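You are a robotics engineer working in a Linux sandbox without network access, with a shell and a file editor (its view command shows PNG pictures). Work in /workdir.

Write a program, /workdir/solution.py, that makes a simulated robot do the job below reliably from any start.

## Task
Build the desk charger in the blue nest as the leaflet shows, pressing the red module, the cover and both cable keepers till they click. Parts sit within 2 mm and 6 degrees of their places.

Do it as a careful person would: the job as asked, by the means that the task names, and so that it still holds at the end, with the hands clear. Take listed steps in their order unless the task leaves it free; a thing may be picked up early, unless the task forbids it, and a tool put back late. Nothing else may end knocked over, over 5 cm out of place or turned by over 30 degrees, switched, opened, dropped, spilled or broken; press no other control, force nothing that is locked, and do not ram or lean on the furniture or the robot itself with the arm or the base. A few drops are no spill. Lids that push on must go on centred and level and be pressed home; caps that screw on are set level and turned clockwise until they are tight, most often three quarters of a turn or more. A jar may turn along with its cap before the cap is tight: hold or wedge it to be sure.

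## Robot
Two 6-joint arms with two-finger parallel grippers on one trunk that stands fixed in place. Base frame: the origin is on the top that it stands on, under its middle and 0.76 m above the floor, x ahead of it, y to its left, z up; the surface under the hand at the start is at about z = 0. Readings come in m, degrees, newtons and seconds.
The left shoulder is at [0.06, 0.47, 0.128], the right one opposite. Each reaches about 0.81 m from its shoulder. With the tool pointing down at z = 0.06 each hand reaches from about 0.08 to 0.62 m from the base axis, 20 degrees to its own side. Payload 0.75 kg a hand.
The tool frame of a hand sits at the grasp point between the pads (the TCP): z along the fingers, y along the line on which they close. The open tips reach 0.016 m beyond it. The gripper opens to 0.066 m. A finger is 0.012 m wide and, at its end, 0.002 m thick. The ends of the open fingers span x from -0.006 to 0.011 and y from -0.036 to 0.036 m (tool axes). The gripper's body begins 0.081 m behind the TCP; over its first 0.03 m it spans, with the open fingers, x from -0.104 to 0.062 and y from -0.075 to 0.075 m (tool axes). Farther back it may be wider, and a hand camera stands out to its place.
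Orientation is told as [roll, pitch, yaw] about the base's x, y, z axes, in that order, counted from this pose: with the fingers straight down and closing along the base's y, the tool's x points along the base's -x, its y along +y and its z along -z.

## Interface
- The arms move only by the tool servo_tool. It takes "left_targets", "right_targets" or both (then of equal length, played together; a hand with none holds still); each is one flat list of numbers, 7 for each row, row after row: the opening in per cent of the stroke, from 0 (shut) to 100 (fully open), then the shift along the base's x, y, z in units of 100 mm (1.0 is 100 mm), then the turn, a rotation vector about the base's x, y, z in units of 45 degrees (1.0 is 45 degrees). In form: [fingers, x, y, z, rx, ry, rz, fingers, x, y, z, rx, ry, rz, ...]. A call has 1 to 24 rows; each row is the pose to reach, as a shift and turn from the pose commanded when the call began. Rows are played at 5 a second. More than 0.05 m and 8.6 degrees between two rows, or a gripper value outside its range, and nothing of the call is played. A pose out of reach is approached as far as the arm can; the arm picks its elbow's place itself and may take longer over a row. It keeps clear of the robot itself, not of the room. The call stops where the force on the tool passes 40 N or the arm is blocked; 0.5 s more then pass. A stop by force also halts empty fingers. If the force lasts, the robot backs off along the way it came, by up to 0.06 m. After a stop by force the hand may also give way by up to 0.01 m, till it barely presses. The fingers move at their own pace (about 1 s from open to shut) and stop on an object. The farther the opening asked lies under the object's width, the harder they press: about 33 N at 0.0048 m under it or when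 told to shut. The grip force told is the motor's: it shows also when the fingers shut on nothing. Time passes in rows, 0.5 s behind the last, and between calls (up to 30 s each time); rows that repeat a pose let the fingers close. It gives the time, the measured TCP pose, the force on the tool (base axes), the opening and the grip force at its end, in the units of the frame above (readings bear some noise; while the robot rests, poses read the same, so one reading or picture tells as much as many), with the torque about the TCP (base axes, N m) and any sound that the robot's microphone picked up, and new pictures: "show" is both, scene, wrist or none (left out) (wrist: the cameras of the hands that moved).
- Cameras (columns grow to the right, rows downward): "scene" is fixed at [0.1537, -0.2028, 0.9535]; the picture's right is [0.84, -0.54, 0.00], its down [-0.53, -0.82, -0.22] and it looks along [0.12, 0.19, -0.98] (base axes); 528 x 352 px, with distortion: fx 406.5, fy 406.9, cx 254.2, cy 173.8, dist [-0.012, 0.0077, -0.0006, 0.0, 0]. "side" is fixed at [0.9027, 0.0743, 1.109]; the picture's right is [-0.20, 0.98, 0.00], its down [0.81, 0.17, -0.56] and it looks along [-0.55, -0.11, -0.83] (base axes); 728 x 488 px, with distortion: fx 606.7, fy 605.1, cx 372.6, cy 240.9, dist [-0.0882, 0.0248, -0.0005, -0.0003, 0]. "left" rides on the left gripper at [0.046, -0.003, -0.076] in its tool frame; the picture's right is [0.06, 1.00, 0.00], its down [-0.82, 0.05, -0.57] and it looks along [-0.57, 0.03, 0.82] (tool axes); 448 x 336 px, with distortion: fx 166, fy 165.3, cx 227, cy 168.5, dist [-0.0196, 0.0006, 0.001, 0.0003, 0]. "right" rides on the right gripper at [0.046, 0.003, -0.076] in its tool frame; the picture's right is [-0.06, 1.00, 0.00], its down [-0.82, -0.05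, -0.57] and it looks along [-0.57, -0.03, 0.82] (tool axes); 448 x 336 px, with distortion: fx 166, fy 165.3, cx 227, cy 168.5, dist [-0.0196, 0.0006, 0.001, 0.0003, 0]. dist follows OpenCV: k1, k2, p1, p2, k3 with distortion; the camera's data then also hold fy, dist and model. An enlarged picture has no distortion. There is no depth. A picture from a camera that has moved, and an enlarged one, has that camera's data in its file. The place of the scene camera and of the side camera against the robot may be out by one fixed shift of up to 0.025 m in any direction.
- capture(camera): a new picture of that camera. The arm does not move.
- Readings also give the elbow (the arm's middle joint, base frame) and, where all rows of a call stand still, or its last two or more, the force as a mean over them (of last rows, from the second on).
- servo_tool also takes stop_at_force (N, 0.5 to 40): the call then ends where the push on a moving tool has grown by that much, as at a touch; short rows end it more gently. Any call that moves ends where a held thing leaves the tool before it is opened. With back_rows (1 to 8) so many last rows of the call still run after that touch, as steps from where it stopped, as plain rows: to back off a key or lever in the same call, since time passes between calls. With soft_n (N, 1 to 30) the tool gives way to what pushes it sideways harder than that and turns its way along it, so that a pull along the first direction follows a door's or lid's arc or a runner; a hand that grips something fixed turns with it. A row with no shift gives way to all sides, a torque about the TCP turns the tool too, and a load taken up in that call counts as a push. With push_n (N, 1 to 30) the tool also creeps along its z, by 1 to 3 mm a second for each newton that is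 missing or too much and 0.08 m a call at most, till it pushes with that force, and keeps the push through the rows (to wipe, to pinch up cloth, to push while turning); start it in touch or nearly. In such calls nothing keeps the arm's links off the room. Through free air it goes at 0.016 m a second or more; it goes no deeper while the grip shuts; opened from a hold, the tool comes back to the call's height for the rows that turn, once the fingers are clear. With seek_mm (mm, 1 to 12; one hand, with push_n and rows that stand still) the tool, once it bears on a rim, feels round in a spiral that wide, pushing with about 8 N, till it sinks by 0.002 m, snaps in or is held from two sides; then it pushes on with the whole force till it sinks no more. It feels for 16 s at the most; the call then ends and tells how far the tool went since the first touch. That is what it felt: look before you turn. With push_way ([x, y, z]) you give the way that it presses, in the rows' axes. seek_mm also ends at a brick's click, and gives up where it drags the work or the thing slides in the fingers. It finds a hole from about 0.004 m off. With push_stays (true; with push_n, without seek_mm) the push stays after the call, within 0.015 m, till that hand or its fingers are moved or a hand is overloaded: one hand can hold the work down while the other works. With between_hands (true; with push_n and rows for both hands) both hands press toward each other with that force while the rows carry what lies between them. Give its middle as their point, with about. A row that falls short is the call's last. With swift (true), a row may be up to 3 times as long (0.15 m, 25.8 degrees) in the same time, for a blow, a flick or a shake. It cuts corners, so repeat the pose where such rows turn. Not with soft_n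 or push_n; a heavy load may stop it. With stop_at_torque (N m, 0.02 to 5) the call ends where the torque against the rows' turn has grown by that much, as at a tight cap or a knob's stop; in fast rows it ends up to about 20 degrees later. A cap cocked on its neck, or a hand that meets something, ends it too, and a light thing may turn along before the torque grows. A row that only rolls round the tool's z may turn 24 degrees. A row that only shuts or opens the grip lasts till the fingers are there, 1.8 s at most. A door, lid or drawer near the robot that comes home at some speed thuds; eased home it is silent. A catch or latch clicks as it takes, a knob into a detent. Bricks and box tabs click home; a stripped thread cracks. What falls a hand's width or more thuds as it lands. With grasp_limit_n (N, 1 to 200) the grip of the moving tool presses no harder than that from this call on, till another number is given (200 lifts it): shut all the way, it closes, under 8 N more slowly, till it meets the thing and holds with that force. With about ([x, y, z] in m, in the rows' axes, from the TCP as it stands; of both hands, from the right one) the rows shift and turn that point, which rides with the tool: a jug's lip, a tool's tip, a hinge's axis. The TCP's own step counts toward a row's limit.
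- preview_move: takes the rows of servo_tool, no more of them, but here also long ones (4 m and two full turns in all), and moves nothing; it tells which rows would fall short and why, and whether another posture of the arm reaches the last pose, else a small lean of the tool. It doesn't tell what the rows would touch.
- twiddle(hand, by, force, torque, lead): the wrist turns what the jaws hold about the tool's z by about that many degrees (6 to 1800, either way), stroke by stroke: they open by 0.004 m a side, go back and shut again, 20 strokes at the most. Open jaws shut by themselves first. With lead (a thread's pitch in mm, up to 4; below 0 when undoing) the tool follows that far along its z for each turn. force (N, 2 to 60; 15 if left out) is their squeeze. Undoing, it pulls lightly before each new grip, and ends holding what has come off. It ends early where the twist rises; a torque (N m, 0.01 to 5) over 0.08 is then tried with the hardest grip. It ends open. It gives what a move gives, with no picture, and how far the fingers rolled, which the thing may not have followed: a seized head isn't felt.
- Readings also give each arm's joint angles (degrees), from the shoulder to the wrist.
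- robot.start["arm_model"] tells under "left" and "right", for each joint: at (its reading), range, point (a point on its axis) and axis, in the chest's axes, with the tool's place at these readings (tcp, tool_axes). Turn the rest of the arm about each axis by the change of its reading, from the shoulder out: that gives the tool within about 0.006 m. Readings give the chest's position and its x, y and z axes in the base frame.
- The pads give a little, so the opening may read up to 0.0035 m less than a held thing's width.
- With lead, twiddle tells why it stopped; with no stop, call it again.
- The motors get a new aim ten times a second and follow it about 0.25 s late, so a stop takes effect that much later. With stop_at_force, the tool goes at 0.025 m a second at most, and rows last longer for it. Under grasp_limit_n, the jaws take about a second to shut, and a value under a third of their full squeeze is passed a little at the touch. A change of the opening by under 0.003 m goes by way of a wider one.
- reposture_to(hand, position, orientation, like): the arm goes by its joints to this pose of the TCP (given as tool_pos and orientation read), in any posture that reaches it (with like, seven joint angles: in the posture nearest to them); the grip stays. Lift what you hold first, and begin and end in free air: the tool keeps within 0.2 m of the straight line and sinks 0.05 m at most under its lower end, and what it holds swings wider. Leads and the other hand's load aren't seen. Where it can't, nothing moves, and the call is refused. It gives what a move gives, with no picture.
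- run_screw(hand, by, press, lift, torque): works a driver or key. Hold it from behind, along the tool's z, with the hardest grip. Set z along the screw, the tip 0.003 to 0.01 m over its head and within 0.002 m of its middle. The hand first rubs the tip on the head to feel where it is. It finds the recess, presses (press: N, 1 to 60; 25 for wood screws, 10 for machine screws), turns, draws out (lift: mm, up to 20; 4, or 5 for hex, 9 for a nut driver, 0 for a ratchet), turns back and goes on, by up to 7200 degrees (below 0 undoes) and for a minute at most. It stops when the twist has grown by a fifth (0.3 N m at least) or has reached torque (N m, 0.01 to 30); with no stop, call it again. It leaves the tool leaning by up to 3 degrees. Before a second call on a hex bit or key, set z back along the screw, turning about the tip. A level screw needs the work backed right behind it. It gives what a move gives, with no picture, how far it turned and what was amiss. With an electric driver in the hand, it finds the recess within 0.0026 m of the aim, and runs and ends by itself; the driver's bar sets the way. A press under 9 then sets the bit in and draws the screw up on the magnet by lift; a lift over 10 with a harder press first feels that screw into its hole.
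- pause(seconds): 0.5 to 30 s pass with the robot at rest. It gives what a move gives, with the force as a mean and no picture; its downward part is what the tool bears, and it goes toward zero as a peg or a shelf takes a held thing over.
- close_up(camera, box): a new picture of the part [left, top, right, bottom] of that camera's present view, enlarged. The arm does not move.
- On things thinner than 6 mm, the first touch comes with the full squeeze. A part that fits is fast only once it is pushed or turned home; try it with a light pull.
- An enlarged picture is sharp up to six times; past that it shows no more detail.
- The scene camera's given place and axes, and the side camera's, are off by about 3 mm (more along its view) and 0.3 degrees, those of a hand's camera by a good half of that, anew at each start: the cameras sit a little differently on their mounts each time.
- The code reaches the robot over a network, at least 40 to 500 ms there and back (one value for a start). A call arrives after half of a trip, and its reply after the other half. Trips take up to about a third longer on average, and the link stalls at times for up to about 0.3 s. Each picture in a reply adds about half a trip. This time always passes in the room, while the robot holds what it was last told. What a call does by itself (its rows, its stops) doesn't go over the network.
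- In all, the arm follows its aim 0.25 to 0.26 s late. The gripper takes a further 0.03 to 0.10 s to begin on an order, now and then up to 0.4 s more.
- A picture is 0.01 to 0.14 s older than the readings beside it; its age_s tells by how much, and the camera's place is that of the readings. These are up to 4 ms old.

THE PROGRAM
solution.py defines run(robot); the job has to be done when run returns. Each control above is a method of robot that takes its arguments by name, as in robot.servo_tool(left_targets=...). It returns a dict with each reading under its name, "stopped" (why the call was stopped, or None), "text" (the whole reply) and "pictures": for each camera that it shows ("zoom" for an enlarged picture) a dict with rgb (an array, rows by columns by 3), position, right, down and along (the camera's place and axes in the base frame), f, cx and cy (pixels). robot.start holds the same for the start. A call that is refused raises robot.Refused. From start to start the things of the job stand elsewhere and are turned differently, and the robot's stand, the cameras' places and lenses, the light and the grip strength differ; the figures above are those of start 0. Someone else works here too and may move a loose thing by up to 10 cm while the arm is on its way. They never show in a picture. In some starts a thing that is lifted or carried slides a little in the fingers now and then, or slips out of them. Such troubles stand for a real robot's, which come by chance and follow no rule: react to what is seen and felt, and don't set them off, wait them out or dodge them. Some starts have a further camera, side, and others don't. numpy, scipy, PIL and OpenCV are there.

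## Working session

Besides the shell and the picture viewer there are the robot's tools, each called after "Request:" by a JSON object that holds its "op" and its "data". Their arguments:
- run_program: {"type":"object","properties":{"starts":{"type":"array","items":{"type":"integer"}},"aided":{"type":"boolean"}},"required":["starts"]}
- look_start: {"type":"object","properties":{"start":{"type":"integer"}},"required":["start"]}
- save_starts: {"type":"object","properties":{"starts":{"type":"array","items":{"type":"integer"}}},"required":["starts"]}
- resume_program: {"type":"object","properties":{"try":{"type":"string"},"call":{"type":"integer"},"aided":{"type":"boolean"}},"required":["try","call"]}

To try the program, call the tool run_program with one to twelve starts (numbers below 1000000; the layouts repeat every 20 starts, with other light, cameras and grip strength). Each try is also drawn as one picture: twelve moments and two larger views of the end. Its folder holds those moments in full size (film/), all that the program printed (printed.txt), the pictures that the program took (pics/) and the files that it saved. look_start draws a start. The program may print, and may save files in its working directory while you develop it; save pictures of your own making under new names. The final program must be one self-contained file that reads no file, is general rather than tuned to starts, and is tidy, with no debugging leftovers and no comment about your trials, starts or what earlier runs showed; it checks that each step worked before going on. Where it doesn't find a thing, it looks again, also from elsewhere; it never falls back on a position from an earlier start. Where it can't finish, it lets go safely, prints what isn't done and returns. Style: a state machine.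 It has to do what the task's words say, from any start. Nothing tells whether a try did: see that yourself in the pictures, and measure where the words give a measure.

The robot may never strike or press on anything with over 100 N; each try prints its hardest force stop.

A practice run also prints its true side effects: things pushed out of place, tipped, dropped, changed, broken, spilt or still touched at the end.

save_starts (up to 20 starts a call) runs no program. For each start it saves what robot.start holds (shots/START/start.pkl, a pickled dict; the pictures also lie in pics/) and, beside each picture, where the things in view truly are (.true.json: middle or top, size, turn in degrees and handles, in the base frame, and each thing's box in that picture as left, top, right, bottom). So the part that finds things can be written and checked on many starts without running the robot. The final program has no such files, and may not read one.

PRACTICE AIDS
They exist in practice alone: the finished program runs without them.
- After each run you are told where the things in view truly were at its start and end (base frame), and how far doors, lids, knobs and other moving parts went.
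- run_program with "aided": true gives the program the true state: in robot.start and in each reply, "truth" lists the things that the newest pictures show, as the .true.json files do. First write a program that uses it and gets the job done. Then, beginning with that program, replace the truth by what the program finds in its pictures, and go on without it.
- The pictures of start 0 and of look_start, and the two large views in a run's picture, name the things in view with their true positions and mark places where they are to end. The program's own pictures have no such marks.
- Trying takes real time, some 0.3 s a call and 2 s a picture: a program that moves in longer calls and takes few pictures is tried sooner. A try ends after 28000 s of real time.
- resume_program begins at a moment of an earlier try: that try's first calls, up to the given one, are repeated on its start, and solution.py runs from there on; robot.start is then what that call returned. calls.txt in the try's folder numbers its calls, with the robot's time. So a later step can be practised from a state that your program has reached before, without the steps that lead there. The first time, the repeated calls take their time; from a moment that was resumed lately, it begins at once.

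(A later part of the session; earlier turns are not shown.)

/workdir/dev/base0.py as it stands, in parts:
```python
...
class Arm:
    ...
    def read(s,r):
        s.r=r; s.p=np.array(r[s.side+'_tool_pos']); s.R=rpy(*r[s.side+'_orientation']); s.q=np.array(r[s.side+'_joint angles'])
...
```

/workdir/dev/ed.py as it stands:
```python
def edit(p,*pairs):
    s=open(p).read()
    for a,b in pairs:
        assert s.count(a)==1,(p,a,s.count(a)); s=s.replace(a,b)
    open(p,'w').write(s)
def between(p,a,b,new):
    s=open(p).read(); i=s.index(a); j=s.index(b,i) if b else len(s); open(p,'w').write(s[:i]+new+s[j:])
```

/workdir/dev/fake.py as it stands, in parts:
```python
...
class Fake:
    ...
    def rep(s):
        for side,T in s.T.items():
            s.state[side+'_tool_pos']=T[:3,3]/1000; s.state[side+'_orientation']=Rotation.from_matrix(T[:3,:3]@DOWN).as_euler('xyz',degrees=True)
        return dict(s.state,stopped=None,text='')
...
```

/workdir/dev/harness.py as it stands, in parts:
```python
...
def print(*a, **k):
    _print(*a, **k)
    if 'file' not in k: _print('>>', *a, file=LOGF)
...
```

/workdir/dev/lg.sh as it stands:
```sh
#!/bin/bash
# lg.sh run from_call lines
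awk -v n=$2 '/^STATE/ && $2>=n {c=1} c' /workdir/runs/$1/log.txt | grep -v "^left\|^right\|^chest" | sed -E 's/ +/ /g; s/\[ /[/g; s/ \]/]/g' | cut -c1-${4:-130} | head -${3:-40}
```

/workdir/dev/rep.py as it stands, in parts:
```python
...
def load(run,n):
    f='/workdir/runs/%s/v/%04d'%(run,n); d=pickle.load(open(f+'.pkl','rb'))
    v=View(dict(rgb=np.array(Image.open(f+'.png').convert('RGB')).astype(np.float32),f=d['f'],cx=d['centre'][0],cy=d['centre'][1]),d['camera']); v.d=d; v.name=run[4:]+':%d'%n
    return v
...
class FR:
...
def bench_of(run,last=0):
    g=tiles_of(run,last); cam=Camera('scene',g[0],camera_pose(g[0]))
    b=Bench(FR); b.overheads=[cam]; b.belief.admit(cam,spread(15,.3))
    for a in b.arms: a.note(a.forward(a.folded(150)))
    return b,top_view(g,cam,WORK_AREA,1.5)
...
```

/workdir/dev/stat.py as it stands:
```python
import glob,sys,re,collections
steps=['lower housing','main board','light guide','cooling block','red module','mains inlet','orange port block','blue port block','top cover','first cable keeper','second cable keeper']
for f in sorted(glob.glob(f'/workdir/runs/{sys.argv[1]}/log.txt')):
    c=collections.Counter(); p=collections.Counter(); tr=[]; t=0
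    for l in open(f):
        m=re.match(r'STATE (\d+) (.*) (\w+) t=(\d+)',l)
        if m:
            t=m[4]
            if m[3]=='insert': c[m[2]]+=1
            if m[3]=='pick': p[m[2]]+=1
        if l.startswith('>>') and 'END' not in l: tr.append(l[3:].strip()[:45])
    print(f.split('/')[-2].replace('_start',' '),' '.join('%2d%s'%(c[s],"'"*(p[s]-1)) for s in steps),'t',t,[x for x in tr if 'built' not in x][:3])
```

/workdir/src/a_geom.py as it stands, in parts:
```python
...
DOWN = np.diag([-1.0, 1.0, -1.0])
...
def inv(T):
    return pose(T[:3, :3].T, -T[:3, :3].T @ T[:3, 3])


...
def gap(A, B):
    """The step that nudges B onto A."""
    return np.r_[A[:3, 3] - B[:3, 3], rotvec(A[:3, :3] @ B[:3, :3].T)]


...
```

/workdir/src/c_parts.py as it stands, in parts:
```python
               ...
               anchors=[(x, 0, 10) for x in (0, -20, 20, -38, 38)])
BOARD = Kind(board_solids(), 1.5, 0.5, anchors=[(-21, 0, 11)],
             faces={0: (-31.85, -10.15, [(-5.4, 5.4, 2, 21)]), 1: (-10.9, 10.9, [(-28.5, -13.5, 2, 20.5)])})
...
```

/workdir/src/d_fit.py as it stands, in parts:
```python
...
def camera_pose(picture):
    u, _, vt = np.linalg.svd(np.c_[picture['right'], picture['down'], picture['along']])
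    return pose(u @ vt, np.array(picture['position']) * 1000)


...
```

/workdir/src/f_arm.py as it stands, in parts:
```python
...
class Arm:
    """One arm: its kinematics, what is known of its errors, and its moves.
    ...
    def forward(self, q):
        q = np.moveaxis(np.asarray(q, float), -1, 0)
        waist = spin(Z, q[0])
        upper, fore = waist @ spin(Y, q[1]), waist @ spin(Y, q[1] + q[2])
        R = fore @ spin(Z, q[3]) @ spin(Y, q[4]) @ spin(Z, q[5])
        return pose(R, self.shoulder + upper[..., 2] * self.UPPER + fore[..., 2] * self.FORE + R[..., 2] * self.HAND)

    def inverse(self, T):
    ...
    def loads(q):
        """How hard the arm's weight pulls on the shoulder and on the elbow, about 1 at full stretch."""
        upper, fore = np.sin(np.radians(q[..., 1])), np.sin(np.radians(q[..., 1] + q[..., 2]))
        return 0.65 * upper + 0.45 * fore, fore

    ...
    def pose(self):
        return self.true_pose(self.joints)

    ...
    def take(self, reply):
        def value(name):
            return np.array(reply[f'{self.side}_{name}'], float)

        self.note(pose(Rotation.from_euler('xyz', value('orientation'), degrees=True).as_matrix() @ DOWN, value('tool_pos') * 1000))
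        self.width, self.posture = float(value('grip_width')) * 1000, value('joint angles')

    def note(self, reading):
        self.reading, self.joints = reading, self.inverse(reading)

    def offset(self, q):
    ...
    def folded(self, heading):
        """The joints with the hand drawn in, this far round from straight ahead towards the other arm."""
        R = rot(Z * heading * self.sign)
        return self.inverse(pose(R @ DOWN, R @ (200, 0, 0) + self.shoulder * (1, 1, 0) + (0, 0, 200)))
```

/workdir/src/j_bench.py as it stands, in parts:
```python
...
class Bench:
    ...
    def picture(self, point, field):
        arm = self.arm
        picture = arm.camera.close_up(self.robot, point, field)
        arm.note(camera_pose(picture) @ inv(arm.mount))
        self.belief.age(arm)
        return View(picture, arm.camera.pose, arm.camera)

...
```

```bash
cd /workdir; sed -i 's/BOARD = Kind(board_solids(), 1.5, 0.5, anchors=\[(-21, 0, 11)\]/BOARD = Kind(board_solids(), 1.5, 0.5, anchors=[(-19.5, 0, 11)]/' src/c_parts.py; grep -n "^BOARD" src/c_parts.py; python dev/stat.py '029*'; awk '/STATE.*top cover choose/{c=1} /STATE.*top cover accept/{c=0} c' runs/029_start243/log.txt | grep -v "mv \|track.*OK" | sed -E 's/ +/ /g; s/\[ /[/g' | cut -c1-100 | awk '/STATE/{printf "\n%s %s: ", $2,$5; next} /misfit/{gsub(/[\[\]]/,""); printf "(%s %s %s|%s) ", $2,$3,$4,$7; next} {printf "%s ", $0}' | cut -c1-260
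```

```text
121:BOARD = Kind(board_solids(), 1.5, 0.5, anchors=[(-19.5, 0, 11)],
029 211  1  3'  2  1'  1'  3 10  2  3  1  1 t 1062 ['main board: something is in the way of the fi']
029 224  1  1  1  4  2'  1  4'  3  9  1  1 t 1558 ['mains inlet: the nest is not where it was', 'mains inlet: it is nowhere to be seen', 'mains inlet: the nest is not where it was']
029 229  1  1'  1  2  1'  2  1  1  1  1  7 t 1045 ['main board: something is in the way of the fi']
029 239  1  2  1  2'  1'  1  1  1  1  1  3 t 892 []
029 240  1  1  1  1  1'  2  9  3''  1  1  1 t 1155 []
029 241  1  1  1  1'  1''  1  3  6  1  1  1 t 996 []
029 242  2  1  1  1'  2  2  1  4  1  1  2' t 1067 []
029 243  1  1  1  2'  3  5  9  1' 22  1  1'' t 1850 []
029 245  1  1' 26'''  1'  1'  0  0  0  0  0  0 t 1314 ['main board: it has slipped out of the fingers', 'red module: it does not sit in its place', 'red module: it is nowhere to be seen']
029 246  1  1  1  1  1  6  1  1  1  1  1 t 791 []
029 248  1  1  1  1'  1'  4  1''  1  1  1  1 t 1024 ['orange port block: it is no longer where it w']
029 254  1  3'  1  1  0''''''''''  0  0  0  0  0  0 t 1123 ['red module: it is no longer where it was seen', 'red module: it is no longer where it was seen', 'red module: it is no longer where it was seen']

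418 choose:  plan 0.12 right w 58 final lean 0/0 tip [-0. -0. 5.5] goal [169.45 -94.39 33.81] 
418 pick: 
426 carry: 
427 align:  track 0430 HOUSING NO sup [0.45] inn [-0.68 -0.87 0.23 -0.24 0.26 -0.18] z 4.6  track 0430 BOARD NO sup [0.27] inn [-0.23 -0.67 -0.25 -0.1 0.15 -0.49] z -1.0  track 0432 BOARD NO sup [0.37] inn [0.26 0.04 -0.07 -0.19 -0.13 0.29] z -1.0 
435 insert: (0.39 1.48 7.28|-0.12) (0.16 -0.79 6.9|-0.11) (0.16 -0.79 6.9|-0.11) (0.01 -0.01 7.2|-0.11) (0.01 -0.01 7.2|-0.11) (-0.42 -0.35 7.2|-0.01) (-0.42 -0.35 7.2|-0.01) (-0.08 -0.8 6.91|-0.01) (-0.08 -0.8 6.91|-0.01) (1.78 -0.39 7.18|-0.08) 
443 insert: (0.29 1.07 7.52|0.12) (0.27 -0.31 7.33|0.42) (0.27 -0.31 7.33|0.42) (0.19 0.25 7.24|0.12) (0.19 0.25 7.24|0.12) (-0.02 -0.13 7.33|0.12) (-0.02 -0.13 7.33|0.12) (-0.04 0.59 7.24|0.13) (-0.04 0.59 7.24|0.13) (1.37 0.23 6.8|0.75) 
450 insert: (-0.46 1.41 6.94|0.17) (-0.24 0.64 6.65|0.27) (-0.24 0.64 6.65|0.27) (0.25 0.42 6.64|0.27) (0.25 0.42 6.64|0.27) (-0.17 0.42 6.53|0.07) (-0.17 0.42 6.53|0.07) (-0.18 -0.56 6.63|-0.33) (-0.18 -0.56 6.63|-0.33) (1.59 -1.57 6.8|-0.26) 
458 insert: (0.1 0.53 7.14|0.03) (-0.39 2.14 7.05|-0.37) (-0.39 2.14 7.05|-0.37) (-0.11 1.36 6.75|-0.27) (-0.11 1.36 6.75|-0.27) (0.11 1.2 6.94|-0.07) (0.11 1.2 6.94|-0.07) (1.11 1.35 6.94|-0.07) (1.11 1.35 6.94|-0.07) (2.56 0.74 6.72|-0.11) 
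466 insert: (1.3 1.44 6.89|-0.06) (0.22 0.47 6.81|0.22) (0.22 0.47 6.81|0.22) (0.13 0.25 6.71|0.23) (0.13 0.25 6.71|0.23) (0.08 0.47 6.71|0.12) (0.08 0.47 6.71|0.12) (0.35 0.77 6.61|0.33) (0.35 0.77 6.61|0.33) (1.91 0.27 6.44|0.77) 
474 insert: (0.45 0.88 6.98|0.04) (0.35 0.32 6.89|0.23) (0.35 0.32 6.89|0.23) (0.13 0.35 6.89|0.23) (0.13 0.35 6.89|0.23) (-0.61 1.17 6.49|-0.17) (-0.61 1.17 6.49|-0.17) (-0.42 1.26 6.49|-0.17) (-0.42 1.26 6.49|-0.17) (1.24 0.5 6.64|0.14) 
482 align:  track 0486 NEST NO sup [0.61] inn [0.64 0.51 -0.32 0.08 -0.84 -0.65] z 5.5  track 0486 BOARD NO sup [0.3] inn [0.32 0.05 -1.07 0.19 0.38 -1.14] z -1.0  track 0488 BOARD NO sup [0.39] inn [-0.17 0.33 -0.07 -0.09 -0.02 -0.31] z -1.0 
491 insert: (-0.55 0.2 7.12|-0.04) (0.03 1.97 6.93|-0.14) (0.03 1.97 6.93|-0.14) (-0.33 1.62 6.93|-0.14) (-0.33 1.62 6.93|-0.14) (-0.64 1.36 6.82|-0.03) (-0.64 1.36 6.82|-0.03) (0.39 1.14 7.02|0.07) (0.39 1.14 7.02|0.07) (2.09 0.91 6.56|-0.15) 
499 insert: (0.36 0.69 6.75|-0.09) (-0.59 1.69 6.86|-0.4) (-0.59 1.69 6.86|-0.4) (-0.45 1.38 6.75|-0.19) (-0.45 1.38 6.75|-0.19) (0.46 0.61 6.55|-0.2) (0.46 0.61 6.55|-0.2) (0.5 0.73 6.55|-0.5) (0.5 0.73 6.55|-0.5) (1.77 0.02 6.6|-1.42) 
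507 insert: (-0.28 0.61 6.73|0.12) (-0.33 -0.06 6.65|0.1) (-0.33 -0.06 6.65|0.1) (-0.25 0.1 6.65|0.3) (-0.25 0.1 6.65|0.3) (-0.17 -0.44 6.85|0.1) (-0.17 -0.44 6.85|0.1) (-0.24 -0.48 6.65|0.1) (-0.24 -0.48 6.65|0.1) (1.17 -0.76 6.55|0.43) 
515 insert: (0.7 0.62 6.78|0.02) (0.27 -0.07 6.59|0.1) (0.27 -0.07 6.59|0.1) (0.15 -0.21 6.49|0.01) (0.15 -0.21 6.49|0.01) (0.25 -0.03 6.59|0.11) (0.25 -0.03 6.59|0.11) (0.4 -0.08 6.49|0.31) (0.4 -0.08 6.49|0.31) (1.82 -0.77 6.63|0.55) 
523 insert: (-0.85 1.34 6.99|0.03) (-0.85 0.73 6.8|0.41) (-0.85 0.73 6.8|0.41) (-0.81 0.64 6.8|0.32) (-0.81 0.64 6.8|0.32) (-0.94 0.7 6.7|0.32) (-0.94 0.7 6.7|0.32) (-0.81 0.66 6.69|0.22) (-0.81 0.66 6.69|0.22) (0.82 -0.28 6.99|0.49) 
531 insert: (-0.76 0.02 7.31|0.51) (-1.13 -0.03 7.23|0.19) (-1.13 -0.03 7.23|0.19) (-1.32 0.23 7.24|0.29) (-1.32 0.23 7.24|0.29) (-1.25 0.05 7.23|0.19) (-1.25 0.05 7.23|0.19) (-1.05 -0.17 7.13|0.5) (-1.05 -0.17 7.13|0.5) (0.88 -0.28 6.63|1.16) 
539 align:  track 0543 NEST NO sup [0.61] inn [1.06 0.71 -0.61 0.14 -1.06 -1. ] z 8.1  track 0543 BOARD NO sup [0.32] inn [0.41 0.24 -0.93 0.14 0.49 -1.35] z -1.0 
548 insert: (0.5 -1.01 6.95|0.01) (0.88 -1.56 6.76|-0.1) (0.88 -1.56 6.76|-0.1) (0.2 -1.12 6.87|-0.01) (0.2 -1.12 6.87|-0.01) (0.38 -1.06 6.78|-0.01) (0.38 -1.06 6.78|-0.01) (0.45 -1.03 6.68|0.18) (0.45 -1.03 6.68|0.18) (2.52 -1.29 6.61|-0.23) 
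556 insert: (1.13 -1.19 6.7|0.09) (0.63 -1.04 6.72|-0.12) (0.63 -1.04 6.72|-0.12) (0.76 -1.1 6.62|-0.12) (0.76 -1.1 6.62|-0.12) (0.74 -0.79 6.62|0.07) (0.74 -0.79 6.62|0.07) (0.9 -0.65 6.53|0.26) (0.9 -0.65 6.53|0.26) (2.67 -1.13 6.53|-0.) 
564 insert: (-0.67 -0.34 7.19|0.01) (-0.91 -0.64 6.91|0.08) (-0.91 -0.64 6.91|0.08) (-0.92 -0.33 6.91|0.27) (-0.92 -0.33 6.91|0.27) (-0.77 -0.27 6.91|0.27) (-0.77 -0.27 6.91|0.27) (-0.7 -0.69 6.91|0.17) (-0.7 -0.69 6.91|0.17) (1.16 -0.7 6.96|0.29) 
572 insert: (1.16 0.77 6.74|-0.08) (0.7 2.21 6.85|0.02) (0.7 2.21 6.85|0.02) (0.46 1.18 6.84|0.22) (0.46 1.18 6.84|0.22) (1.24 1.46 6.84|-0.16) (1.24 1.46 6.84|-0.16) (0.94 1.38 6.93|-0.06) (0.94 1.38 6.93|-0.06) (2.45 0.97 6.51|0.1) 
580 insert: (1.24 -0.38 7.08|-0.24) (0.03 1.7 6.69|-0.45) (0.03 1.7 6.69|-0.45) (0.5 0.71 6.59|-0.15) (0.5 0.71 6.59|-0.15) (1.27 0.23 6.49|-0.37) (1.27 0.23 6.49|-0.37) (1.5 0.23 6.49|-0.36) (1.5 0.23 6.49|-0.36) (2.89 -0.5 6.55|-1.03) 
588 insert: (-0.64 1.23 7.03|0.05) (-0.68 0.38 6.75|-0.38) (-0.68 0.38 6.75|-0.38) (-0.68 1.47 7.05|-0.37) (-0.68 1.47 7.05|-0.37) (-0.75 0.61 6.74|0.03) (-0.75 0.61 6.74|0.03) (-0.5 0.81 6.74|-0.26) (-0.5 0.81 6.74|-0.26) (1.08 0.42 6.79|-0.61) 
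597 align:  track 0601 NEST NO sup [0.63] inn [0.46 0.42 -0.39 0.11 -0.65 -0.69] z 5.2  track 0601 BOARD NO sup [0.29] inn [0.74 -0.59 -1.21 0.11 0.38 -1.79] z -1.0  track 0603 BOARD NO sup [0.4] inn [0.01 -0.38 0.18 0. 0.03 -0.07] z -1.0 
606 insert: (0.1 0.22 6.78|0.08) (-0.93 -0.21 6.69|0.06) (-0.93 -0.21 6.69|0.06) (-0.41 -0.2 6.69|0.17) (-0.41 -0.2 6.69|0.17) (-0.93 -0.21 6.69|0.06) (-0.93 -0.21 6.69|0.06) (-0.52 0.13 6.7|0.35) (-0.52 0.13 6.7|0.35) (1.15 -0.29 6.5|0.37) 
614 insert: (0.73 -1.7 6.72|0.15) (-0.15 -0.6 6.84|0.02) (-0.15 -0.6 6.84|0.02) (0.36 -0.32 6.94|-0.19) (0.36 -0.32 6.94|-0.19) (1.3 -0.46 6.83|-0.07) (1.3 -0.46 6.83|-0.07) (1.1 -0.14 6.74|0.03) (1.1 -0.14 6.74|0.03) (2.78 -0.92 6.56|-0.09) 
622 insert: (0.01 -3.01 6.88|0.23) (-0.79 -1.29 6.78|-0.27) (-0.79 -1.29 6.78|-0.27) (-0.92 -1.24 6.78|-0.18) (-0.92 -1.24 6.78|-0.18) (-0.81 -1.39 6.78|-0.16) (-0.81 -1.39 6.78|-0.16) (-0.28 -1.41 6.78|-0.07) (-0.28 -1.41 6.78|-0.07) (1.04 -1.72 6.63|-0.09) 
629 insert: (-1.12 -0.42 6.75|0.11) (-1.91 -0.67 4.17|0.27) (-1.91 -0.67 4.17|0.27) (-1.43 0.65 1.77|0.06) (-1.43 0.65 1.77|0.06) (-1.71 0.93 1.26|0.09) (-1.71 0.93 1.26|0.09) (-1.81 0.89 1.36|0.09) (-1.81 0.89 1.36|0.09)  bear 3 [165.62 -91.83 53.03] F [-0.1 
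643 check:  track 0645 HOUSING NO sup [0.92] inn [0.51 0.22 0.16 -2.43 1.09 0.22] z 8.3 (0.28 -1.41 2.12|-0.29) 
647 press:  SOUND 653 {'heard': 'snap'}  bear 5 [175.86 -93.6 68.14] F [1.6 2.5 11.6]  track 0657 HOUSING NO sup [0.51] inn [-0.62 -0.32 3.68 -0.27 0.05 0.24] z 6.4 (-0.25 -1.87 1.62|-0.32) 
```

```bash
cd /workdir; bash dev/lg.sh 029_start243 507 62 140
```

```text
STATE 507 top cover insert t=1191 real=2259
 mv 508 r cont to [166.33 -93.46 64.13] miss [-0.09 0.88 1.44] F [-0.6 -0.1 -0.3] w 56.7
 mv 509 r free to [166.43 -94.27 62.43] miss [0.01 0.08 -0.26] F [-1.5 -2. -2.4] w 56.7
 mv 510 r cont to [166.85 -92.98 60.32] miss [0.43 1.39 3.63] F [1.8 3.9 3.8] w 56.7
 misfit [-0.28 0.61 6.73 0.44 0.01 0.12]
 mv 511 r cont to [166.63 -93.46 60.24] miss [-0.3 0.1 -0.07] F [-0.6 3.1 6.5] w 56.9
 misfit [-0.33 -0.06 6.65 -0.25 0.08 0.1]
 misfit [-0.33 -0.06 6.65 -0.25 0.08 0.1]
 mv 512 r cont to [166.73 -93.37 60.24] miss [-0.39 0.23 0.] F [-0.3 3.4 4.7] w 56.9
 misfit [-0.25 0.1 6.65 -0.16 -0.03 0.3]
 misfit [-0.25 0.1 6.65 -0.16 -0.03 0.3]
 mv 513 r cont to [166.63 -93.86 60.44] miss [-0.62 -0.16 0.21] F [-1.3 -4.9 2.1] w 56.9
 misfit [-0.17 -0.44 6.85 -0.26 -0.02 0.1]
 misfit [-0.17 -0.44 6.85 -0.26 -0.02 0.1]
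 mv 514 r cont to [166.53 -93.87 60.24] miss [-0.9 -0.38 -0.2] F [-0.5 -2.2 2.4] w 56.9
 misfit [-0.24 -0.48 6.65 -0.27 -0.12 0.1]
 misfit [-0.24 -0.48 6.65 -0.27 -0.12 0.1]
 track 0515 COVER OK sup [0.79 0.79] inn [-0.13 -0.02 0.19 0.09 0.15 0.35] z 0.9
 track 0515 NEST OK sup [0.94 0.95] inn [0.19 -0.21 0.04 -0.01 0.01 0.06] z 0.8
 misfit [1.17 -0.76 6.55 -0.27 0.04 0.43]
STATE 515 top cover insert t=1217 real=2337
 mv 516 r cont to [166.32 -94.01 62.51] miss [-0.78 0.54 -0.01] F [1.2 2.6 -1.1] w 56.9
 mv 517 r free to [166.91 -94.81 63.01] miss [-0.19 -0.26 0.49] F [-0.8 -4.3 -0.6] w 56.9
 mv 518 r cont to [167.84 -93.23 60.19] miss [0.74 1.34 3.68] F [1.1 3.1 4.6] w 56.9
 misfit [0.7 0.62 6.78 0.37 -0.01 0.02]
 mv 519 r cont to [167.22 -93.62 60.01] miss [-0.28 0.23 -0.18] F [-0.6 0.9 6.3] w 56.9
 misfit [0.27 -0.07 6.59 -0.24 -0.05 0.1]
 misfit [0.27 -0.07 6.59 -0.24 -0.05 0.1]
 mv 520 r cont to [167.03 -93.74 59.9] miss [-0.64 0.24 -0.11] F [-1. -0.6 5.1] w 56.9
 misfit [0.15 -0.21 6.49 -0.05 -0.17 0.01]
 misfit [0.15 -0.21 6.49 -0.05 -0.17 0.01]
 mv 521 r cont to [167.23 -93.62 60.01] miss [-0.71 0.41 0.1] F [-0.4 -0.9 1.9] w 56.9
 misfit [0.25 -0.03 6.59 -0.03 0.03 0.11]
 misfit [0.25 -0.03 6.59 -0.03 0.03 0.11]
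 mv 522 r cont to [167.33 -93.73 59.9] miss [-0.78 0.45 -0.1] F [0. -0.7 3.4] w 56.9
 misfit [0.4 -0.08 6.49 -0.03 -0.07 0.31]
 misfit [0.4 -0.08 6.49 -0.03 -0.07 0.31]
 track 0523 COVER OK sup [0.8 0.8] inn [-0.19 0.07 0.23 0.22 0.23 0.35] z 1.0
 track 0523 NEST OK sup [0.95 0.95] inn [0.16 0.13 -0.35 0.08 0.24 0.05] z 2.2
 misfit [1.82 -0.77 6.63 0.02 0.13 0.55]
STATE 523 top cover insert t=1244 real=2408
 mv 524 r cont to [166.69 -93.28 62.18] miss [0.63 0.53 -0.1] F [1.1 -0.1 -1.2] w 56.9
 mv 525 r free to [166.2 -92.17 62.88] miss [0.13 1.63 0.6] F [1. 3.3 -1.1] w 56.9
 mv 526 r cont to [166.72 -92. 60.17] miss [0.66 1.83 3.88] F [1.3 6.4 5.1] w 56.9
 misfit [-0.85 1.34 6.99 0.41 -0.02 0.03]
 mv 527 r cont to [166.5 -92.49 59.98] miss [0.08 0.58 -0.19] F [0.5 2.1 3.6] w 56.9
 misfit [-0.85 0.73 6.8 -0.1 -0.17 0.41]
 misfit [-0.85 0.73 6.8 -0.1 -0.17 0.41]
 mv 528 r cont to [166.51 -92.6 59.98] miss [0.14 0.83 -0.01] F [0.2 -1.4 3.9] w 56.9
 misfit [-0.81 0.64 6.8 -0. -0.18 0.32]
 misfit [-0.81 0.64 6.8 -0. -0.18 0.32]
 mv 529 r cont to [166.41 -92.5 59.88] miss [0.11 1.22 -0.11] F [1.7 1.6 5.5] w 57.2
 misfit [-0.94 0.7 6.7 -0. -0.18 0.32]
 misfit [-0.94 0.7 6.7 -0. -0.18 0.32]
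 mv 530 r cont to [166.51 -92.6 59.87] miss [0.22 1.46 -0.01] F [1.8 5.5 5.1] w 57.2
 misfit [-0.81 0.66 6.69 0.09 -0.19 0.22]
 misfit [-0.81 0.66 6.69 0.09 -0.19 0.22]
 track 0531 COVER OK sup [0.74 0.73] inn [0.04 -0.37 0.67 -0.67 -0.23 0.29] z 2.2
 track 0531 NEST OK sup [0.9 0.9] inn [-0.05 -0.08 -0.06 -0.03 0.03 -0.14] z 1.3
 misfit [0.82 -0.28 6.99 -0.2 -0.75 0.49]
STATE 531 top cover insert t=1270 real=2493
 mv 532 r cont to [166.23 -93.64 61.3] miss [0.39 0.45 -0.48] F [1.4 4.6 -2.2] w 57.2
```

```bash
cd /workdir; export OMP_NUM_THREADS=1 OPENBLAS_NUM_THREADS=1; cat > /tmp/v.py <<'E'
exec(open('/workdir/dev/rep.py').read())
for n in (490,499,507,515,523,531,539,556,564,622):
    f='/workdir/runs/029_start243/v/%04d.pkl'%n
    if not os.path.exists(f): continue
    d=pickle.load(open(f,'rb')); th={k:T for k,T,*_ in d['things']}
    tr={t['name']:t for t in d['truth'] or []}
    print(n,d['side'],'tool',d['tool'][:3,3],'q',d['q'],'cov',th['COVER'][:3,3],'hou',th['HOUSING'][:3,3],'nest',th['NEST'][:3,3],[(k[:5],np.array(tr[k]['centre'])*1000,tr[k]['yaw']) for k in ('top cover','lower housing','assembly nest') if k in tr])
E
python /tmp/v.py; python3 - <<'E'
import json
L=[json.loads(l) for l in open('/workdir/runs/029_start243/moves.txt')]
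import numpy as np
np.set_printoptions(precision=2,suppress=True,linewidth=170)
k=[i for i,m in enumerate(L) if m[6]==18]
for m in L[k[36]-1:k[36]+6]: print(m[6],m[7],np.array(m[1]),'->',np.array(m[3]),'cmd',np.array(m[4]))
E
```

```text
499 right tool [169.02 -93.51  60.51] q [ 75.16  25.25  93.7   -3.1   60.54 -77.29] cov [172.   -94.27  40.47] hou [169.73 -94.47  16.04] nest [169.43 -94.37  -0.21] [('top c', array([173., -93.,  49.]), -21.0), ('lower', array([171., -94.,  26.]), -20.0), ('assem', array([170., -93.,  11.]), 160.0)]
507 right tool [168.56 -94.11  60.24] q [ 75.25  25.41  93.52  -3.19  61.02 -76.78] cov [171.51 -94.98  40.15] hou [169.72 -94.47  16.04] nest [169.41 -94.37  -0.21] [('top c', array([173., -94.,  49.]), -22.0), ('lower', array([171., -94.,  26.]), -20.0), ('assem', array([170., -94.,  11.]), 160.0)]
515 right tool [167.85 -94.65  60.  ] q [ 75.34  25.55  93.35  -3.19  61.48 -78.26] cov [170.67 -95.61  40.26] hou [169.72 -94.47  16.04] nest [169.41 -94.36  -0.2 ] [('top c', array([172., -95.,  49.]), -20.0), ('lower', array([170., -93.,  26.]), -21.0), ('assem', array([170., -93.,  11.]), 160.0)]
523 right tool [168.57 -94.83  59.74] q [ 75.34  25.47  93.53  -3.45  61.21 -77.94] cov [171.36 -95.74  40.17] hou [169.73 -94.46  16.04] nest [169.42 -94.36  -0.2 ] [('top c', array([172., -95.,  49.]), -20.0), ('lower', array([170., -93.,  26.]), -21.0), ('assem', array([170., -93.,  11.]), 160.0)]
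531 right tool [167.67 -93.95  59.62] q [ 75.72  25.58  93.43  -3.95  61.18 -77.  ] cov [170.45 -94.85  40.28] hou [169.73 -94.46  16.04] nest [169.43 -94.35  -0.21] [('top c', array([172., -94.,  49.]), -20.0), ('lower', array([170., -93.,  26.]), -21.0), ('assem', array([170., -93.,  11.]), 160.0)]
556 right tool [168.6  -95.13  59.38] q [ 75.4   25.79  93.18  -3.68  61.75 -76.33] cov [171.38 -96.3   40.33] hou [169.58 -94.25  16.05] nest [169.44 -94.35  -0.22] [('top c', array([173., -95.,  49.]), -21.0), ('lower', array([170., -93.,  26.]), -21.0), ('assem', array([170., -93.,  11.]), 160.0)]
564 right tool [168.72 -94.97  59.1 ] q [ 75.55  26.01  92.92  -4.03  62.08 -76.55] cov [171.66 -96.26  40.21] hou [169.58 -94.25  16.05] nest [169.44 -94.35  -0.22] [('top c', array([173., -95.,  49.]), -21.0), ('lower', array([170., -93.,  26.]), -21.0), ('assem', array([170., -93.,  11.]), 160.0)]
622 right tool [169.14 -95.19  58.41] q [ 76.16  25.99  93.12  -5.48  61.9  -76.31] cov [172.27 -96.34  40.41] hou [169.96 -94.57  16.08] nest [169.42 -94.38  -0.22] [('top c', array([173., -95.,  49.]), -21.0), ('lower', array([171., -93.,  26.]), -20.0), ('assem', array([171., -93.,  11.]), 160.0)]
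7 False [ 75.46  25.14  93.31  -3.18  61.82 -77.73] -> [ 75.44  25.4   93.53  -3.32  60.85 -77.67] cmd [ 75.66  24.93  93.2   -3.34  60.53 -77.43]
18 False [ 75.44  25.4   93.53  -3.32  60.85 -77.67] -> [ 75.5   25.68  93.16  -3.28  61.55 -77.73] cmd [ 75.63  25.15  93.04  -3.19  61.22 -77.5 ]
18 False [ 75.5   25.68  93.16  -3.28  61.55 -77.73] -> [ 75.6   25.56  93.36  -3.45  61.3  -77.45] cmd [ 75.6   25.15  93.07  -3.2   61.17 -77.52]
18 False [ 75.6   25.56  93.36  -3.45  61.3  -77.45] -> [ 75.47  25.55  93.34  -3.22  61.27 -77.78] cmd [ 75.56  25.16  93.08  -3.19  61.15 -77.56]
18 False [ 75.47  25.55  93.34  -3.22  61.27 -77.78] -> [ 75.51  25.55  93.36  -3.34  61.26 -77.9 ] cmd [ 75.53  25.14  93.09  -3.2   61.16 -77.59]
2 False [ 75.34  25.47  93.53  -3.45  61.21 -77.94] -> [ 75.75  25.52  92.94  -3.62  61.92 -76.95] cmd [ 75.97  24.57  92.51  -3.62  61.72 -76.72]
1 True [ 75.75  25.52  92.94  -3.62  61.92 -76.95] -> [ 75.74  25.42  92.94  -3.36  61.67 -76.88] cmd [ 75.97  24.57  92.51  -3.62  61.72 -76.72]
```

```bash
cd /workdir; export OMP_NUM_THREADS=1 OPENBLAS_NUM_THREADS=1; cat > /tmp/v.py <<'E'
exec(open('/workdir/dev/rep.py').read())
A={s:Arm(FR,s) for s in ('left','right')}
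for r in sorted(glob.glob('/workdir/runs/02[89]_*')):
    L=[json.loads(l) for l in open(r+'/moves.txt')]; out=[]
    for side in A:
        M=[m for m in L if m[0]==side]; D=[]
        for a,b in zip(M,M[1:]):
            if a[7] and np.abs(np.array(a[3])-b[1]).max()>1e-6:
                T0,T1=A[side].forward(np.array(a[3])),A[side].forward(np.array(b[1]))
                g=inv(T0)@T1; D.append(g[:3,3])
        if len(D)>5: out.append('%s n%d %s sd %s'%(side[0],len(D),np.median(D,0),np.subtract(*np.percentile(D,[84,16],axis=0))/2))
    print(r[-12:],' | '.join(out))
E
python /tmp/v.py
```

```text
028_start204 l n72 [-0.22  0.28 -0.07] sd [0.48 0.56 0.18] | r n60 [-0.    0.41 -0.29] sd [0.63 0.72 0.23]
028_start221 l n62 [ 0.92  0.11 -0.01] sd [0.72 0.51 0.21] | r n92 [0.59 0.02 0.09] sd [0.79 0.65 0.24]
028_start222 l n83 [-0.59 -0.12 -0.17] sd [0.57 0.62 0.2 ] | r n40 [-0.73  0.33  0.02] sd [0.72 0.44 0.21]
028_start224 l n114 [ 0.43 -0.38 -0.21] sd [0.61 0.66 0.19] | r n127 [ 0.18 -0.46 -0.01] sd [0.67 0.65 0.26]
028_start225 l n50 [ 0.11 -0.47 -0.21] sd [0.41 0.54 0.22] | r n88 [ 0.12 -0.52  0.27] sd [0.38 0.5  0.24]
028_start226 l n122 [-0.2  -0.63 -0.4 ] sd [0.42 0.55 0.24] | r n7 [-0.54 -0.84  0.15] sd [0.45 0.44 0.06]
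028_start229 l n114 [-0.7  -0.1  -0.35] sd [0.6  0.5  0.22] | r n51 [-0.33  0.22 -0.26] sd [0.55 0.69 0.21]
028_start231 l n88 [ 0.69 -0.03  0.04] sd [0.74 0.54 0.19] | r n54 [ 0.59 -0.18  0.12] sd [0.63 0.73 0.17]
028_start233 l n97 [-0.22 -0.44 -0.21] sd [0.42 0.46 0.21] | r n30 [ 0.08 -0.46 -0.06] sd [0.53 0.4  0.17]
028_start235 l n91 [ 0.5  -0.44 -0.26] sd [0.73 0.61 0.27] | r n55 [ 0.63 -1.02  0.03] sd [0.62 0.79 0.2 ]
028_start237 l n60 [ 0.05 -0.49 -0.05] sd [0.61 0.54 0.26] | r n76 [-0.41 -0.44  0.23] sd [0.57 0.65 0.16]
028_start239 l n88 [-0.43  0.36 -0.06] sd [0.57 0.54 0.17] | r n45 [-0.28  0.53 -0.18] sd [0.51 0.67 0.24]
029_start211 l n78 [ 0.2  -0.48 -0.29] sd [0.5  0.5  0.18] | r n59 [ 0.13 -0.4   0.17] sd [0.52 0.55 0.24]
029_start224 l n90 [ 0.34 -0.33 -0.23] sd [0.58 0.55 0.24] | r n92 [ 0.13 -0.69 -0.03] sd [0.77 0.59 0.28]
029_start229 l n72 [-0.68 -0.01 -0.34] sd [0.52 0.54 0.19] | r n62 [-0.48  0.3  -0.28] sd [0.76 0.75 0.17]
029_start239 l n55 [-0.17  0.36 -0.05] sd [0.48 0.57 0.19] | r n73 [-0.37  0.27 -0.18] sd [0.48 0.69 0.2 ]
029_start240 l n53 [ 0.53 -0.01  0.32] sd [0.42 0.42 0.28] | r n85 [ 0.7  -0.23 -0.21] sd [0.62 0.45 0.19]
029_start241 l n48 [ 0.58 -0.36 -0.11] sd [0.34 0.42 0.2 ] | r n86 [ 0.01 -0.56 -0.2 ] sd [0.46 0.51 0.22]
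029_start242 l n89 [-0.82 -0.02 -0.08] sd [0.59 0.62 0.18] | r n40 [-0.18  0.84 -0.19] sd [0.64 0.69 0.16]
029_start243 l n22 [0.32 0.25 0.  ] sd [0.58 0.52 0.27] | r n134 [0.86 0.26 0.17] sd [0.83 0.63 0.24]
029_start245 l n45 [0.12 0.21 0.17] sd [0.48 0.48 0.19] | r n113 [ 0.71  0.5  -0.09] sd [0.62 0.68 0.19]
029_start246 l n108 [-0.13 -0.4  -0.04] sd [0.39 0.44 0.18] | r n9 [-0.09 -0.77  0.39] sd [0.48 0.15 0.12]
029_start248 l n99 [-0.15 -0.01  0.09] sd [0.45 0.45 0.18] | r n41 [0.25 0.68 0.01] sd [0.59 0.56 0.21]
029_start254 l n60 [ 0.42 -0.7  -0.15] sd [0.64 0.67 0.25] | r n49 [-0.12 -1.07  0.13] sd [0.65 0.66 0.2 ]
```

```bash
cd /workdir; export OMP_NUM_THREADS=1 OPENBLAS_NUM_THREADS=1; cat > /tmp/v.py <<'E'
exec(open('/workdir/dev/rep.py').read())
A={s:Arm(FR,s) for s in ('left','right')}
def sk(v): return np.array([[0,-v[2],v[1]],[v[2],0,-v[0]],[-v[1],v[0],0]])
for r in sorted(glob.glob('/workdir/runs/029_*'))[:8]:
    L=[json.loads(l) for l in open(r+'/moves.txt')]
    for side in A:
        M=[m for m in L if m[0]==side]; P=[]
        for a,b in zip(M,M[1:]):
            if np.abs(np.array(a[3])-b[1]).max()>1e-6 and np.abs(np.array(a[3])-b[1]).max()<1.0:
                P.append((A[side].forward(np.array(a[3])),A[side].forward(np.array(b[1]))))
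        if len(P)<20: continue
        mt=A[side].mount
        G=np.array([gap(T1@mt,T0@mt) for T0,T1 in P])
        B=np.vstack([np.c_[np.eye(3),T0[:3,:3]] for T0,_ in P])
        out=[]
        for k in (slice(0,3),slice(3,6)):
            y=G[:,k].ravel(); x=np.linalg.lstsq(B,y,rcond=None)[0]; res=(y-B@x).reshape(-1,3)
            out.append('raw %s base %s tool %s res %s'%(G[:,k].std(0),x[:3],x[3:],1.48*np.median(np.abs(res),0)))
        print(r[-3:],side[0],len(P),out[0],'\n         ',out[1])
E
python /tmp/v.py
```

```text
211 l 94 raw [0.42 0.57 0.25] base [ 0.12  0.52 -0.28] tool [ 0.11 -0.52 -0.49] res [0.21 0.31 0.21] 
          raw [0.08 0.06 0.07] base [-0.06 -0.02 -0.03] tool [-0.01  0.03 -0.08] res [0.05 0.05 0.04]
211 r 70 raw [0.51 0.59 0.27] base [ 0.09  0.63 -0.81] tool [ 0.16 -0.56 -0.73] res [0.18 0.22 0.19] 
          raw [0.12 0.09 0.05] base [-0.04 -0.02 -0.12] tool [-0.08  0.01 -0.14] res [0.06 0.04 0.05]
224 l 99 raw [0.58 0.64 0.23] base [ 0.15  0.67 -0.21] tool [ 0.18 -0.76 -0.39] res [0.17 0.2  0.18] 
          raw [0.07 0.09 0.06] base [-0.05 -0.06  0.03] tool [-0.05  0.05 -0.  ] res [0.04 0.04 0.04]
224 r 112 raw [0.68 0.59 0.23] base [ 0.15  0.73 -0.83] tool [ 0.03 -0.73 -0.9 ] res [0.25 0.26 0.17] 
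          raw [0.08 0.09 0.04] base [-0.04 -0.07 -0.01] tool [-0.06  0.05  0.01] res [0.05 0.05 0.04]
229 l 83 raw [0.43 0.46 0.31] base [-0.5  -0.07 -0.01] tool [-0.53  0.09 -0.3 ] res [0.22 0.19 0.2 ] 
          raw [0.09 0.1  0.05] base [-0.01  0.06 -0.04] tool [ 0.03 -0.07 -0.07] res [0.05 0.06 0.05]
229 r 73 raw [0.51 0.49 0.3 ] base [-0.63 -0.11 -0.71] tool [-0.63  0.16 -0.84] res [0.22 0.25 0.17] 
          raw [0.09 0.07 0.08] base [0.01 0.06 0.01] tool [ 0.02 -0.04  0.05] res [0.04 0.05 0.04]
239 l 65 raw [0.47 0.44 0.18] base [-0.43 -0.24 -0.28] tool [-0.18  0.48 -0.28] res [0.22 0.22 0.17] 
          raw [0.09 0.07 0.05] base [0.03 0.04 0.04] tool [ 0.03 -0.03  0.04] res [0.06 0.05 0.03]
239 r 80 raw [0.61 0.49 0.33] base [-0.39 -0.31 -0.69] tool [-0.54  0.31 -0.74] res [0.28 0.25 0.17] 
          raw [0.1  0.09 0.04] base [0.06 0.01 0.09] tool [ 0.02 -0.04  0.08] res [0.07 0.05 0.03]
240 l 64 raw [0.38 0.33 0.47] base [ 0.46 -0.11 -0.38] tool [ 0.36 -0.13 -0.09] res [0.24 0.2  0.23] 
          raw [0.12 0.09 0.04] base [ 0.11 -0.   -0.05] tool [ 0.08  0.02 -0.06] res [0.06 0.04 0.03]
240 r 97 raw [0.63 0.53 0.26] base [ 0.5  -0.05 -0.71] tool [ 0.63  0.02 -0.86] res [0.25 0.25 0.18] 
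          raw [0.11 0.09 0.06] base [ 0.12 -0.   -0.1 ] tool [ 0.1  -0.   -0.05] res [0.05 0.05 0.05]
241 l 56 raw [0.46 0.52 0.49] base [ 0.13  0.46 -0.88] tool [ 0.36 -0.33 -0.78] res [0.22 0.35 0.21] 
          raw [0.1  0.1  0.05] base [-0.13  0.06  0.04] tool [-0.04 -0.06  0.06] res [0.08 0.08 0.04]
241 r 97 raw [0.57 0.64 0.29] base [ 0.14  0.61 -0.75] tool [ 0.   -0.67 -0.91] res [0.28 0.29 0.17] 
          raw [0.13 0.12 0.08] base [-0.1   0.06 -0.  ] tool [-0.13 -0.03 -0.03] res [0.06 0.05 0.04]
242 l 103 raw [0.45 0.54 0.28] base [-0.42 -0.48 -0.19] tool [-0.45  0.31 -0.24] res [0.27 0.3  0.18] 
          raw [0.13 0.09 0.06] base [0.03 0.01 0.04] tool [ 0.09 -0.03  0.05] res [0.07 0.04 0.04]
242 r 45 raw [0.63 0.69 0.28] base [-0.47 -0.58 -0.61] tool [-0.6   0.53 -0.72] res [0.26 0.23 0.18] 
          raw [0.11 0.08 0.06] base [0.06 0.02 0.01] tool [ 0.1  -0.   -0.03] res [0.06 0.04 0.05]
243 l 25 raw [0.46 0.48 0.38] base [ 0.47 -0.34 -0.33] tool [ 0.41  0.12 -0.39] res [0.27 0.3  0.33] 
          raw [0.09 0.08 0.04] base [-0.03 -0.02  0.16] tool [0.02 0.03 0.18] res [0.05 0.06 0.03]
243 r 180 raw [0.61 0.68 0.29] base [ 0.63 -0.28 -0.84] tool [ 0.72  0.31 -0.66] res [0.21 0.28 0.19] 
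          raw [0.09 0.08 0.06] base [ 0.02 -0.05 -0.02] tool [-0.01  0.04 -0.02] res [0.06 0.05 0.04]
```

```bash
cd /workdir; export OMP_NUM_THREADS=1 OPENBLAS_NUM_THREADS=1; head -c 600 runs/029_start243/calls.txt; ls shots | wc -l; cat > /tmp/v.py <<'E'
exec(open('/workdir/dev/rep.py').read())
R=[]
for s in sorted(os.listdir('/workdir/shots'),key=int):
    class F: start=pickle.load(open('/workdir/shots/%s/start.pkl'%s,'rb'))
    row=[]
    for side in ('left','right'):
        a=Arm(F,side); j=a.posture
        C=camera_pose(F.start['pictures'][side])
        row.append((a.joints,j,a.reading,C,np.array(F.start['chest position'])*1000))
    R.append(row)
print(R[0][0][:2],R[0][1][:2])
for row in R[:12]:
    print(' | '.join('%s %s'%((inv(T)@C)[:3,3],gap(inv(T)@C,inv(R[0][k][2])@R[0][k][3])[3:]) for k,(q,j,T,C,ch) in enumerate(row)),row[0][4])
print(F.start['pictures']['left']['position'],F.start['left_tool_pos'],F.start['left_orientation'],F.start['left_joint angles'])
pickle.dump(R,open('/tmp/R.pkl','wb'))
E
python /tmp/v.py
```

```text
1 0.9 s reposture_to
2 5.9 s servo_tool
3 7.4 s servo_tool
4 8.5 s reposture_to
5 13.4 s servo_tool
6 14.9 s servo_tool
7 15.3 s close_up
8 15.8 s close_up
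9 16.4 s close_up
10 17.0 s close_up
11 17.6 s close_up
12 18.2 s close_up
13 18.7 s close_up
14 19.3 s close_up
15 19.9 s close_up
16 20.4 s close_up
17 21.0 s close_up
18 28.3 s servo_tool
19 28.7 s close_up
20 29.7 s close_up
21 33.0 s servo_tool
22 33.3 s close_up
23 37.7 s servo_tool
24 38.1 s close_up
25 40.4 s servo_tool
26 40.8 s close_up
27 46.4 s servo_tool
28 49.3 s servo_tool
29 49.7 s close_up
30 53.4 s servo_tool
31 53.7 s clo20
(array([-63.54,  47.16,  28.11,   0.01, 106.06, -63.03]), array([ 63.5,  35.9,   0. ,  39.3,   0.1, 106.1,  63. ])) (array([ 37.21,   5.78,  70.43,  -0.08, 104.84,  37.09]), array([ 37.2,  -5.4,   0. ,  81.5,   0. , 105. ,  37. ]))
[ 46.76  -2.11 -75.78] [0. 0. 0.] | [ 47.04   3.46 -75.1 ] [0. 0. 0.] [ -0.1  -0.  128.1]
[ 46.73  -3.59 -76.03] [-0.02 -0.13 -0.01] | [ 46.61   2.16 -75.28] [ 0.   -0.11  0.02] [  0.1  -0.2 128.1]
[ 45.84  -3.08 -76.13] [-0.01 -0.09  0.05] | [ 45.64   2.38 -75.21] [ 0.11 -0.11 -0.04] [ -0.1  -0.1 128. ]
[ 46.74  -2.59 -76.11] [-0.06 -0.11  0.08] | [ 46.72   2.96 -75.38] [ 0.08 -0.1  -0.01] [ -0.1  -0.1 128. ]
[ 46.95  -2.64 -75.91] [ 0.01 -0.01  0.04] | [ 47.35   3.19 -75.03] [ 0.04 -0.06  0.04] [ -0.   -0.2 128.1]
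[ 47.03  -2.67 -75.82] [ 0.05 -0.19  0.  ] | [ 47.14   2.9  -75.04] [ 0.1  -0.18  0.04] [ -0.   -0.1 127.9]
[ 45.59  -2.65 -75.73] [ 0.08 -0.03  0.02] | [ 45.84   2.93 -74.76] [ 0.11 -0.04  0.02] [  0.    0.2 128. ]
[ 46.8   -2.18 -75.8 ] [-0.03 -0.03 -0.04] | [ 47.05   3.29 -75.39] [ 0.01 -0.02 -0.06] [ -0.   -0.  128.1]
[ 45.76  -2.91 -75.96] [ 0.06 -0.07 -0.05] | [ 45.71   2.93 -74.94] [ 0.12 -0.05 -0.03] [ -0.1   0.  128.1]
[ 45.84  -2.95 -75.72] [ 0.05 -0.18 -0.07] | [ 45.65   2.65 -74.89] [ 0.13 -0.11 -0.04] [  0.1  -0.1 128. ]
[ 46.89  -2.52 -75.7 ] [-0.04 -0.16  0.02] | [ 46.91   3.08 -75.29] [-0.  -0.1 -0. ] [  0.   -0.1 128. ]
[ 46.58  -3.4  -76.03] [ 0.06 -0.01  0.03] | [ 46.13   2.17 -75.52] [ 0.15 -0.04 -0.05] [ -0.1  -0.1 128. ]
[0.27 0.15 0.32] [0.316, 0.1579, 0.2442] [0.9, 0.8, -0.3] [50.6, 9.7, 0.0, 74.5, 0.1, 97.0, 50.3]
```

```bash
cd /workdir; export OMP_NUM_THREADS=1 OPENBLAS_NUM_THREADS=1; cat > /tmp/v.py <<'E'
exec(open('/workdir/dev/rep.py').read())
R=pickle.load(open('/tmp/R.pkl','rb'))
for k,side in enumerate(('left','right')):
    a=Arm(FR,side); s=a.sign; D1=[];D2=[]
    M=np.mean([inv(r[k][2])@r[k][3] for r in R],0); print(side,M[:3,3])
    for r in R:
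        q,j,T,C,ch=r[k]
        F=a.forward(np.array([s*j[0],j[1]+11.31,j[3]-11.31,s*j[4],j[5],s*j[6]]))
        D1.append(gap(T,F)); D2.append(gap(C@np.linalg.inv(M),F))
    D1,D2=np.array(D1),np.array(D2)
    print(' reading-FK',D1.mean(0),D1.std(0)); print(' camera-FK ',D2.mean(0),D2.std(0))
E
python /tmp/v.py; grep -n "close_up" dev/fake.py | head
```

```text
left [ 46.5   -2.81 -75.87]
 reading-FK [-0.14  0.19 -0.02 -0.01 -0.04  0.04] [0.2  0.26 0.3  0.04 0.04 0.05]
 camera-FK  [-0.14  0.19 -0.02 -0.01 -0.04  0.04] [0.46 0.51 0.32 0.06 0.06 0.06]
right [ 46.52   2.78 -75.19]
 reading-FK [-0.16 -0.41 -0.06 -0.02 -0.04 -0.06] [0.28 0.19 0.28 0.05 0.05 0.05]
 camera-FK  [-0.16 -0.41 -0.06 -0.02 -0.04 -0.06] [0.56 0.48 0.34 0.06 0.06 0.04]
```

```bash
cd /workdir; export OMP_NUM_THREADS=1 OPENBLAS_NUM_THREADS=1; grep -n "\.note(" src/*.py dev/*.py | cut -c1-140; cat > /tmp/e5.py <<'E'
exec(open('/workdir/dev/ed.py').read())
J='/workdir/src/j_bench.py'; F='/workdir/src/f_arm.py'
edit(J,('        arm.note(camera_pose(picture) @ inv(arm.mount))\n',''))
edit(F,('''        self.note(pose(Rotation.from_euler('xyz', value('orientation'), degrees=True).as_matrix() @ DOWN, value('tool_pos') * 1000))
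        self.width, self.posture = float(value('grip_width')) * 1000, value('joint angles')

    def note(self, reading):
        self.reading, self.joints = reading, self.inverse(reading)
''','''        R = Rotation.from_euler('xyz', value('orientation'), degrees=True).as_matrix() @ DOWN
        self.reading = pose(R, value('tool_pos') * 1000)
        self.joints, self.width, self.posture = self.inverse(self.reading), float(value('grip_width')) * 1000, value('joint angles')
'''))
edit('/workdir/dev/rep.py',('a.note(a.forward(a.folded(150)))','a.joints=a.folded(150)'))
E
python3 /tmp/e5.py; sed -i 's/a\.note(a\.forward(a\.folded(150)))/a.joints=a.folded(150)/' dev/*.py; cat dev/fake.py | head -70
```

```text
src/f_arm.py:119:        self.note(pose(Rotation.from_euler('xyz', value('orientation'), degrees=True).as_matrix() @ DOWN, value('tool_pos')
src/j_bench.py:111:        arm.note(camera_pose(picture) @ inv(arm.mount))
dev/fake.py:27:arm.note(p.pose@job.plan.grip); arm.command=arm.reading; arm.width=job.plan.width; b.belief.hand(p,arm); job.pecks=Pecks(); j
dev/rep.py:62:    for a in b.arms: a.note(a.forward(a.folded(150)))
dev/t_pano.py:21:    for a in b.arms: a.note(a.forward(a.folded(150)))
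# smoke test of the cover experiment / insert code with a fake ideal robot
import sys,os,pickle,numpy as np
os.makedirs('/tmp/fake',exist_ok=True); os.chdir('/tmp/fake')
exec(open('/workdir/solution.py').read())
class Fake:
    class Refused(Exception): pass
    start=pickle.load(open('/workdir/shots/0/start.pkl','rb'))
    def __init__(s): s.state={k:v for k,v in s.start.items() if k!='pictures'}; s.T={}
    def rep(s):
        for side,T in s.T.items():
            s.state[side+'_tool_pos']=T[:3,3]/1000; s.state[side+'_orientation']=Rotation.from_matrix(T[:3,:3]@DOWN).as_euler('xyz',degrees=True)
        return dict(s.state,stopped=None,text='')
    def servo_tool(s,left_targets=None,right_targets=None,**k):
        side='left' if left_targets else 'right'; rows=np.reshape(left_targets or right_targets,(-1,7)); assert len(rows)<=24
        a=[a for a in JOB.bench.arms if a.side==side][0]
        C=nudged(a.command,rows[-1,1:]*(100,100,100,45,45,45)); q=a.inverse(C); s.T[side]=a.forward(q-a.offset(q))
        s.state[side+'_grip_width']=max(rows[-1,0]*.00066,JOB.plan.width/1000); return s.rep()
    def reposture_to(s,**k): return s.rep()
ROBOT=Counted(Fake()); JOB=job=Job(ROBOT); b=job.bench
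b.tray.local=shift(395,0,0)@turn(Z,90); b.nest.local=shift(190,0,0)
for t in (b.tray,b.nest): b.belief.admit(t,spread(1,1))
n=int(sys.argv[1])
for st,p in zip(STEPS[:n+1],list(b.missing)):
    b.enter(p,job.seats(st)[0],b.nest)
    if st is not STEPS[n]: b.fitted[st.name]=p
job.part=p; job.plan=plan_transfer(b.arms,p.kind,p.pose,[p.pose],b.room(without=p)); b.arm=arm=job.plan.arm
arm.note(p.pose@job.plan.grip); arm.command=arm.reading; arm.width=job.plan.width; b.belief.hand(p,arm); job.pecks=Pecks(); job.origin=p.pose
Job.look_at_seat=lambda *a:True
s=job.align
for _ in range(4):
    print(s.__name__); s=s()
    if s.__name__ not in('align','insert'): break
print(s.__name__,ROBOT.n)
```

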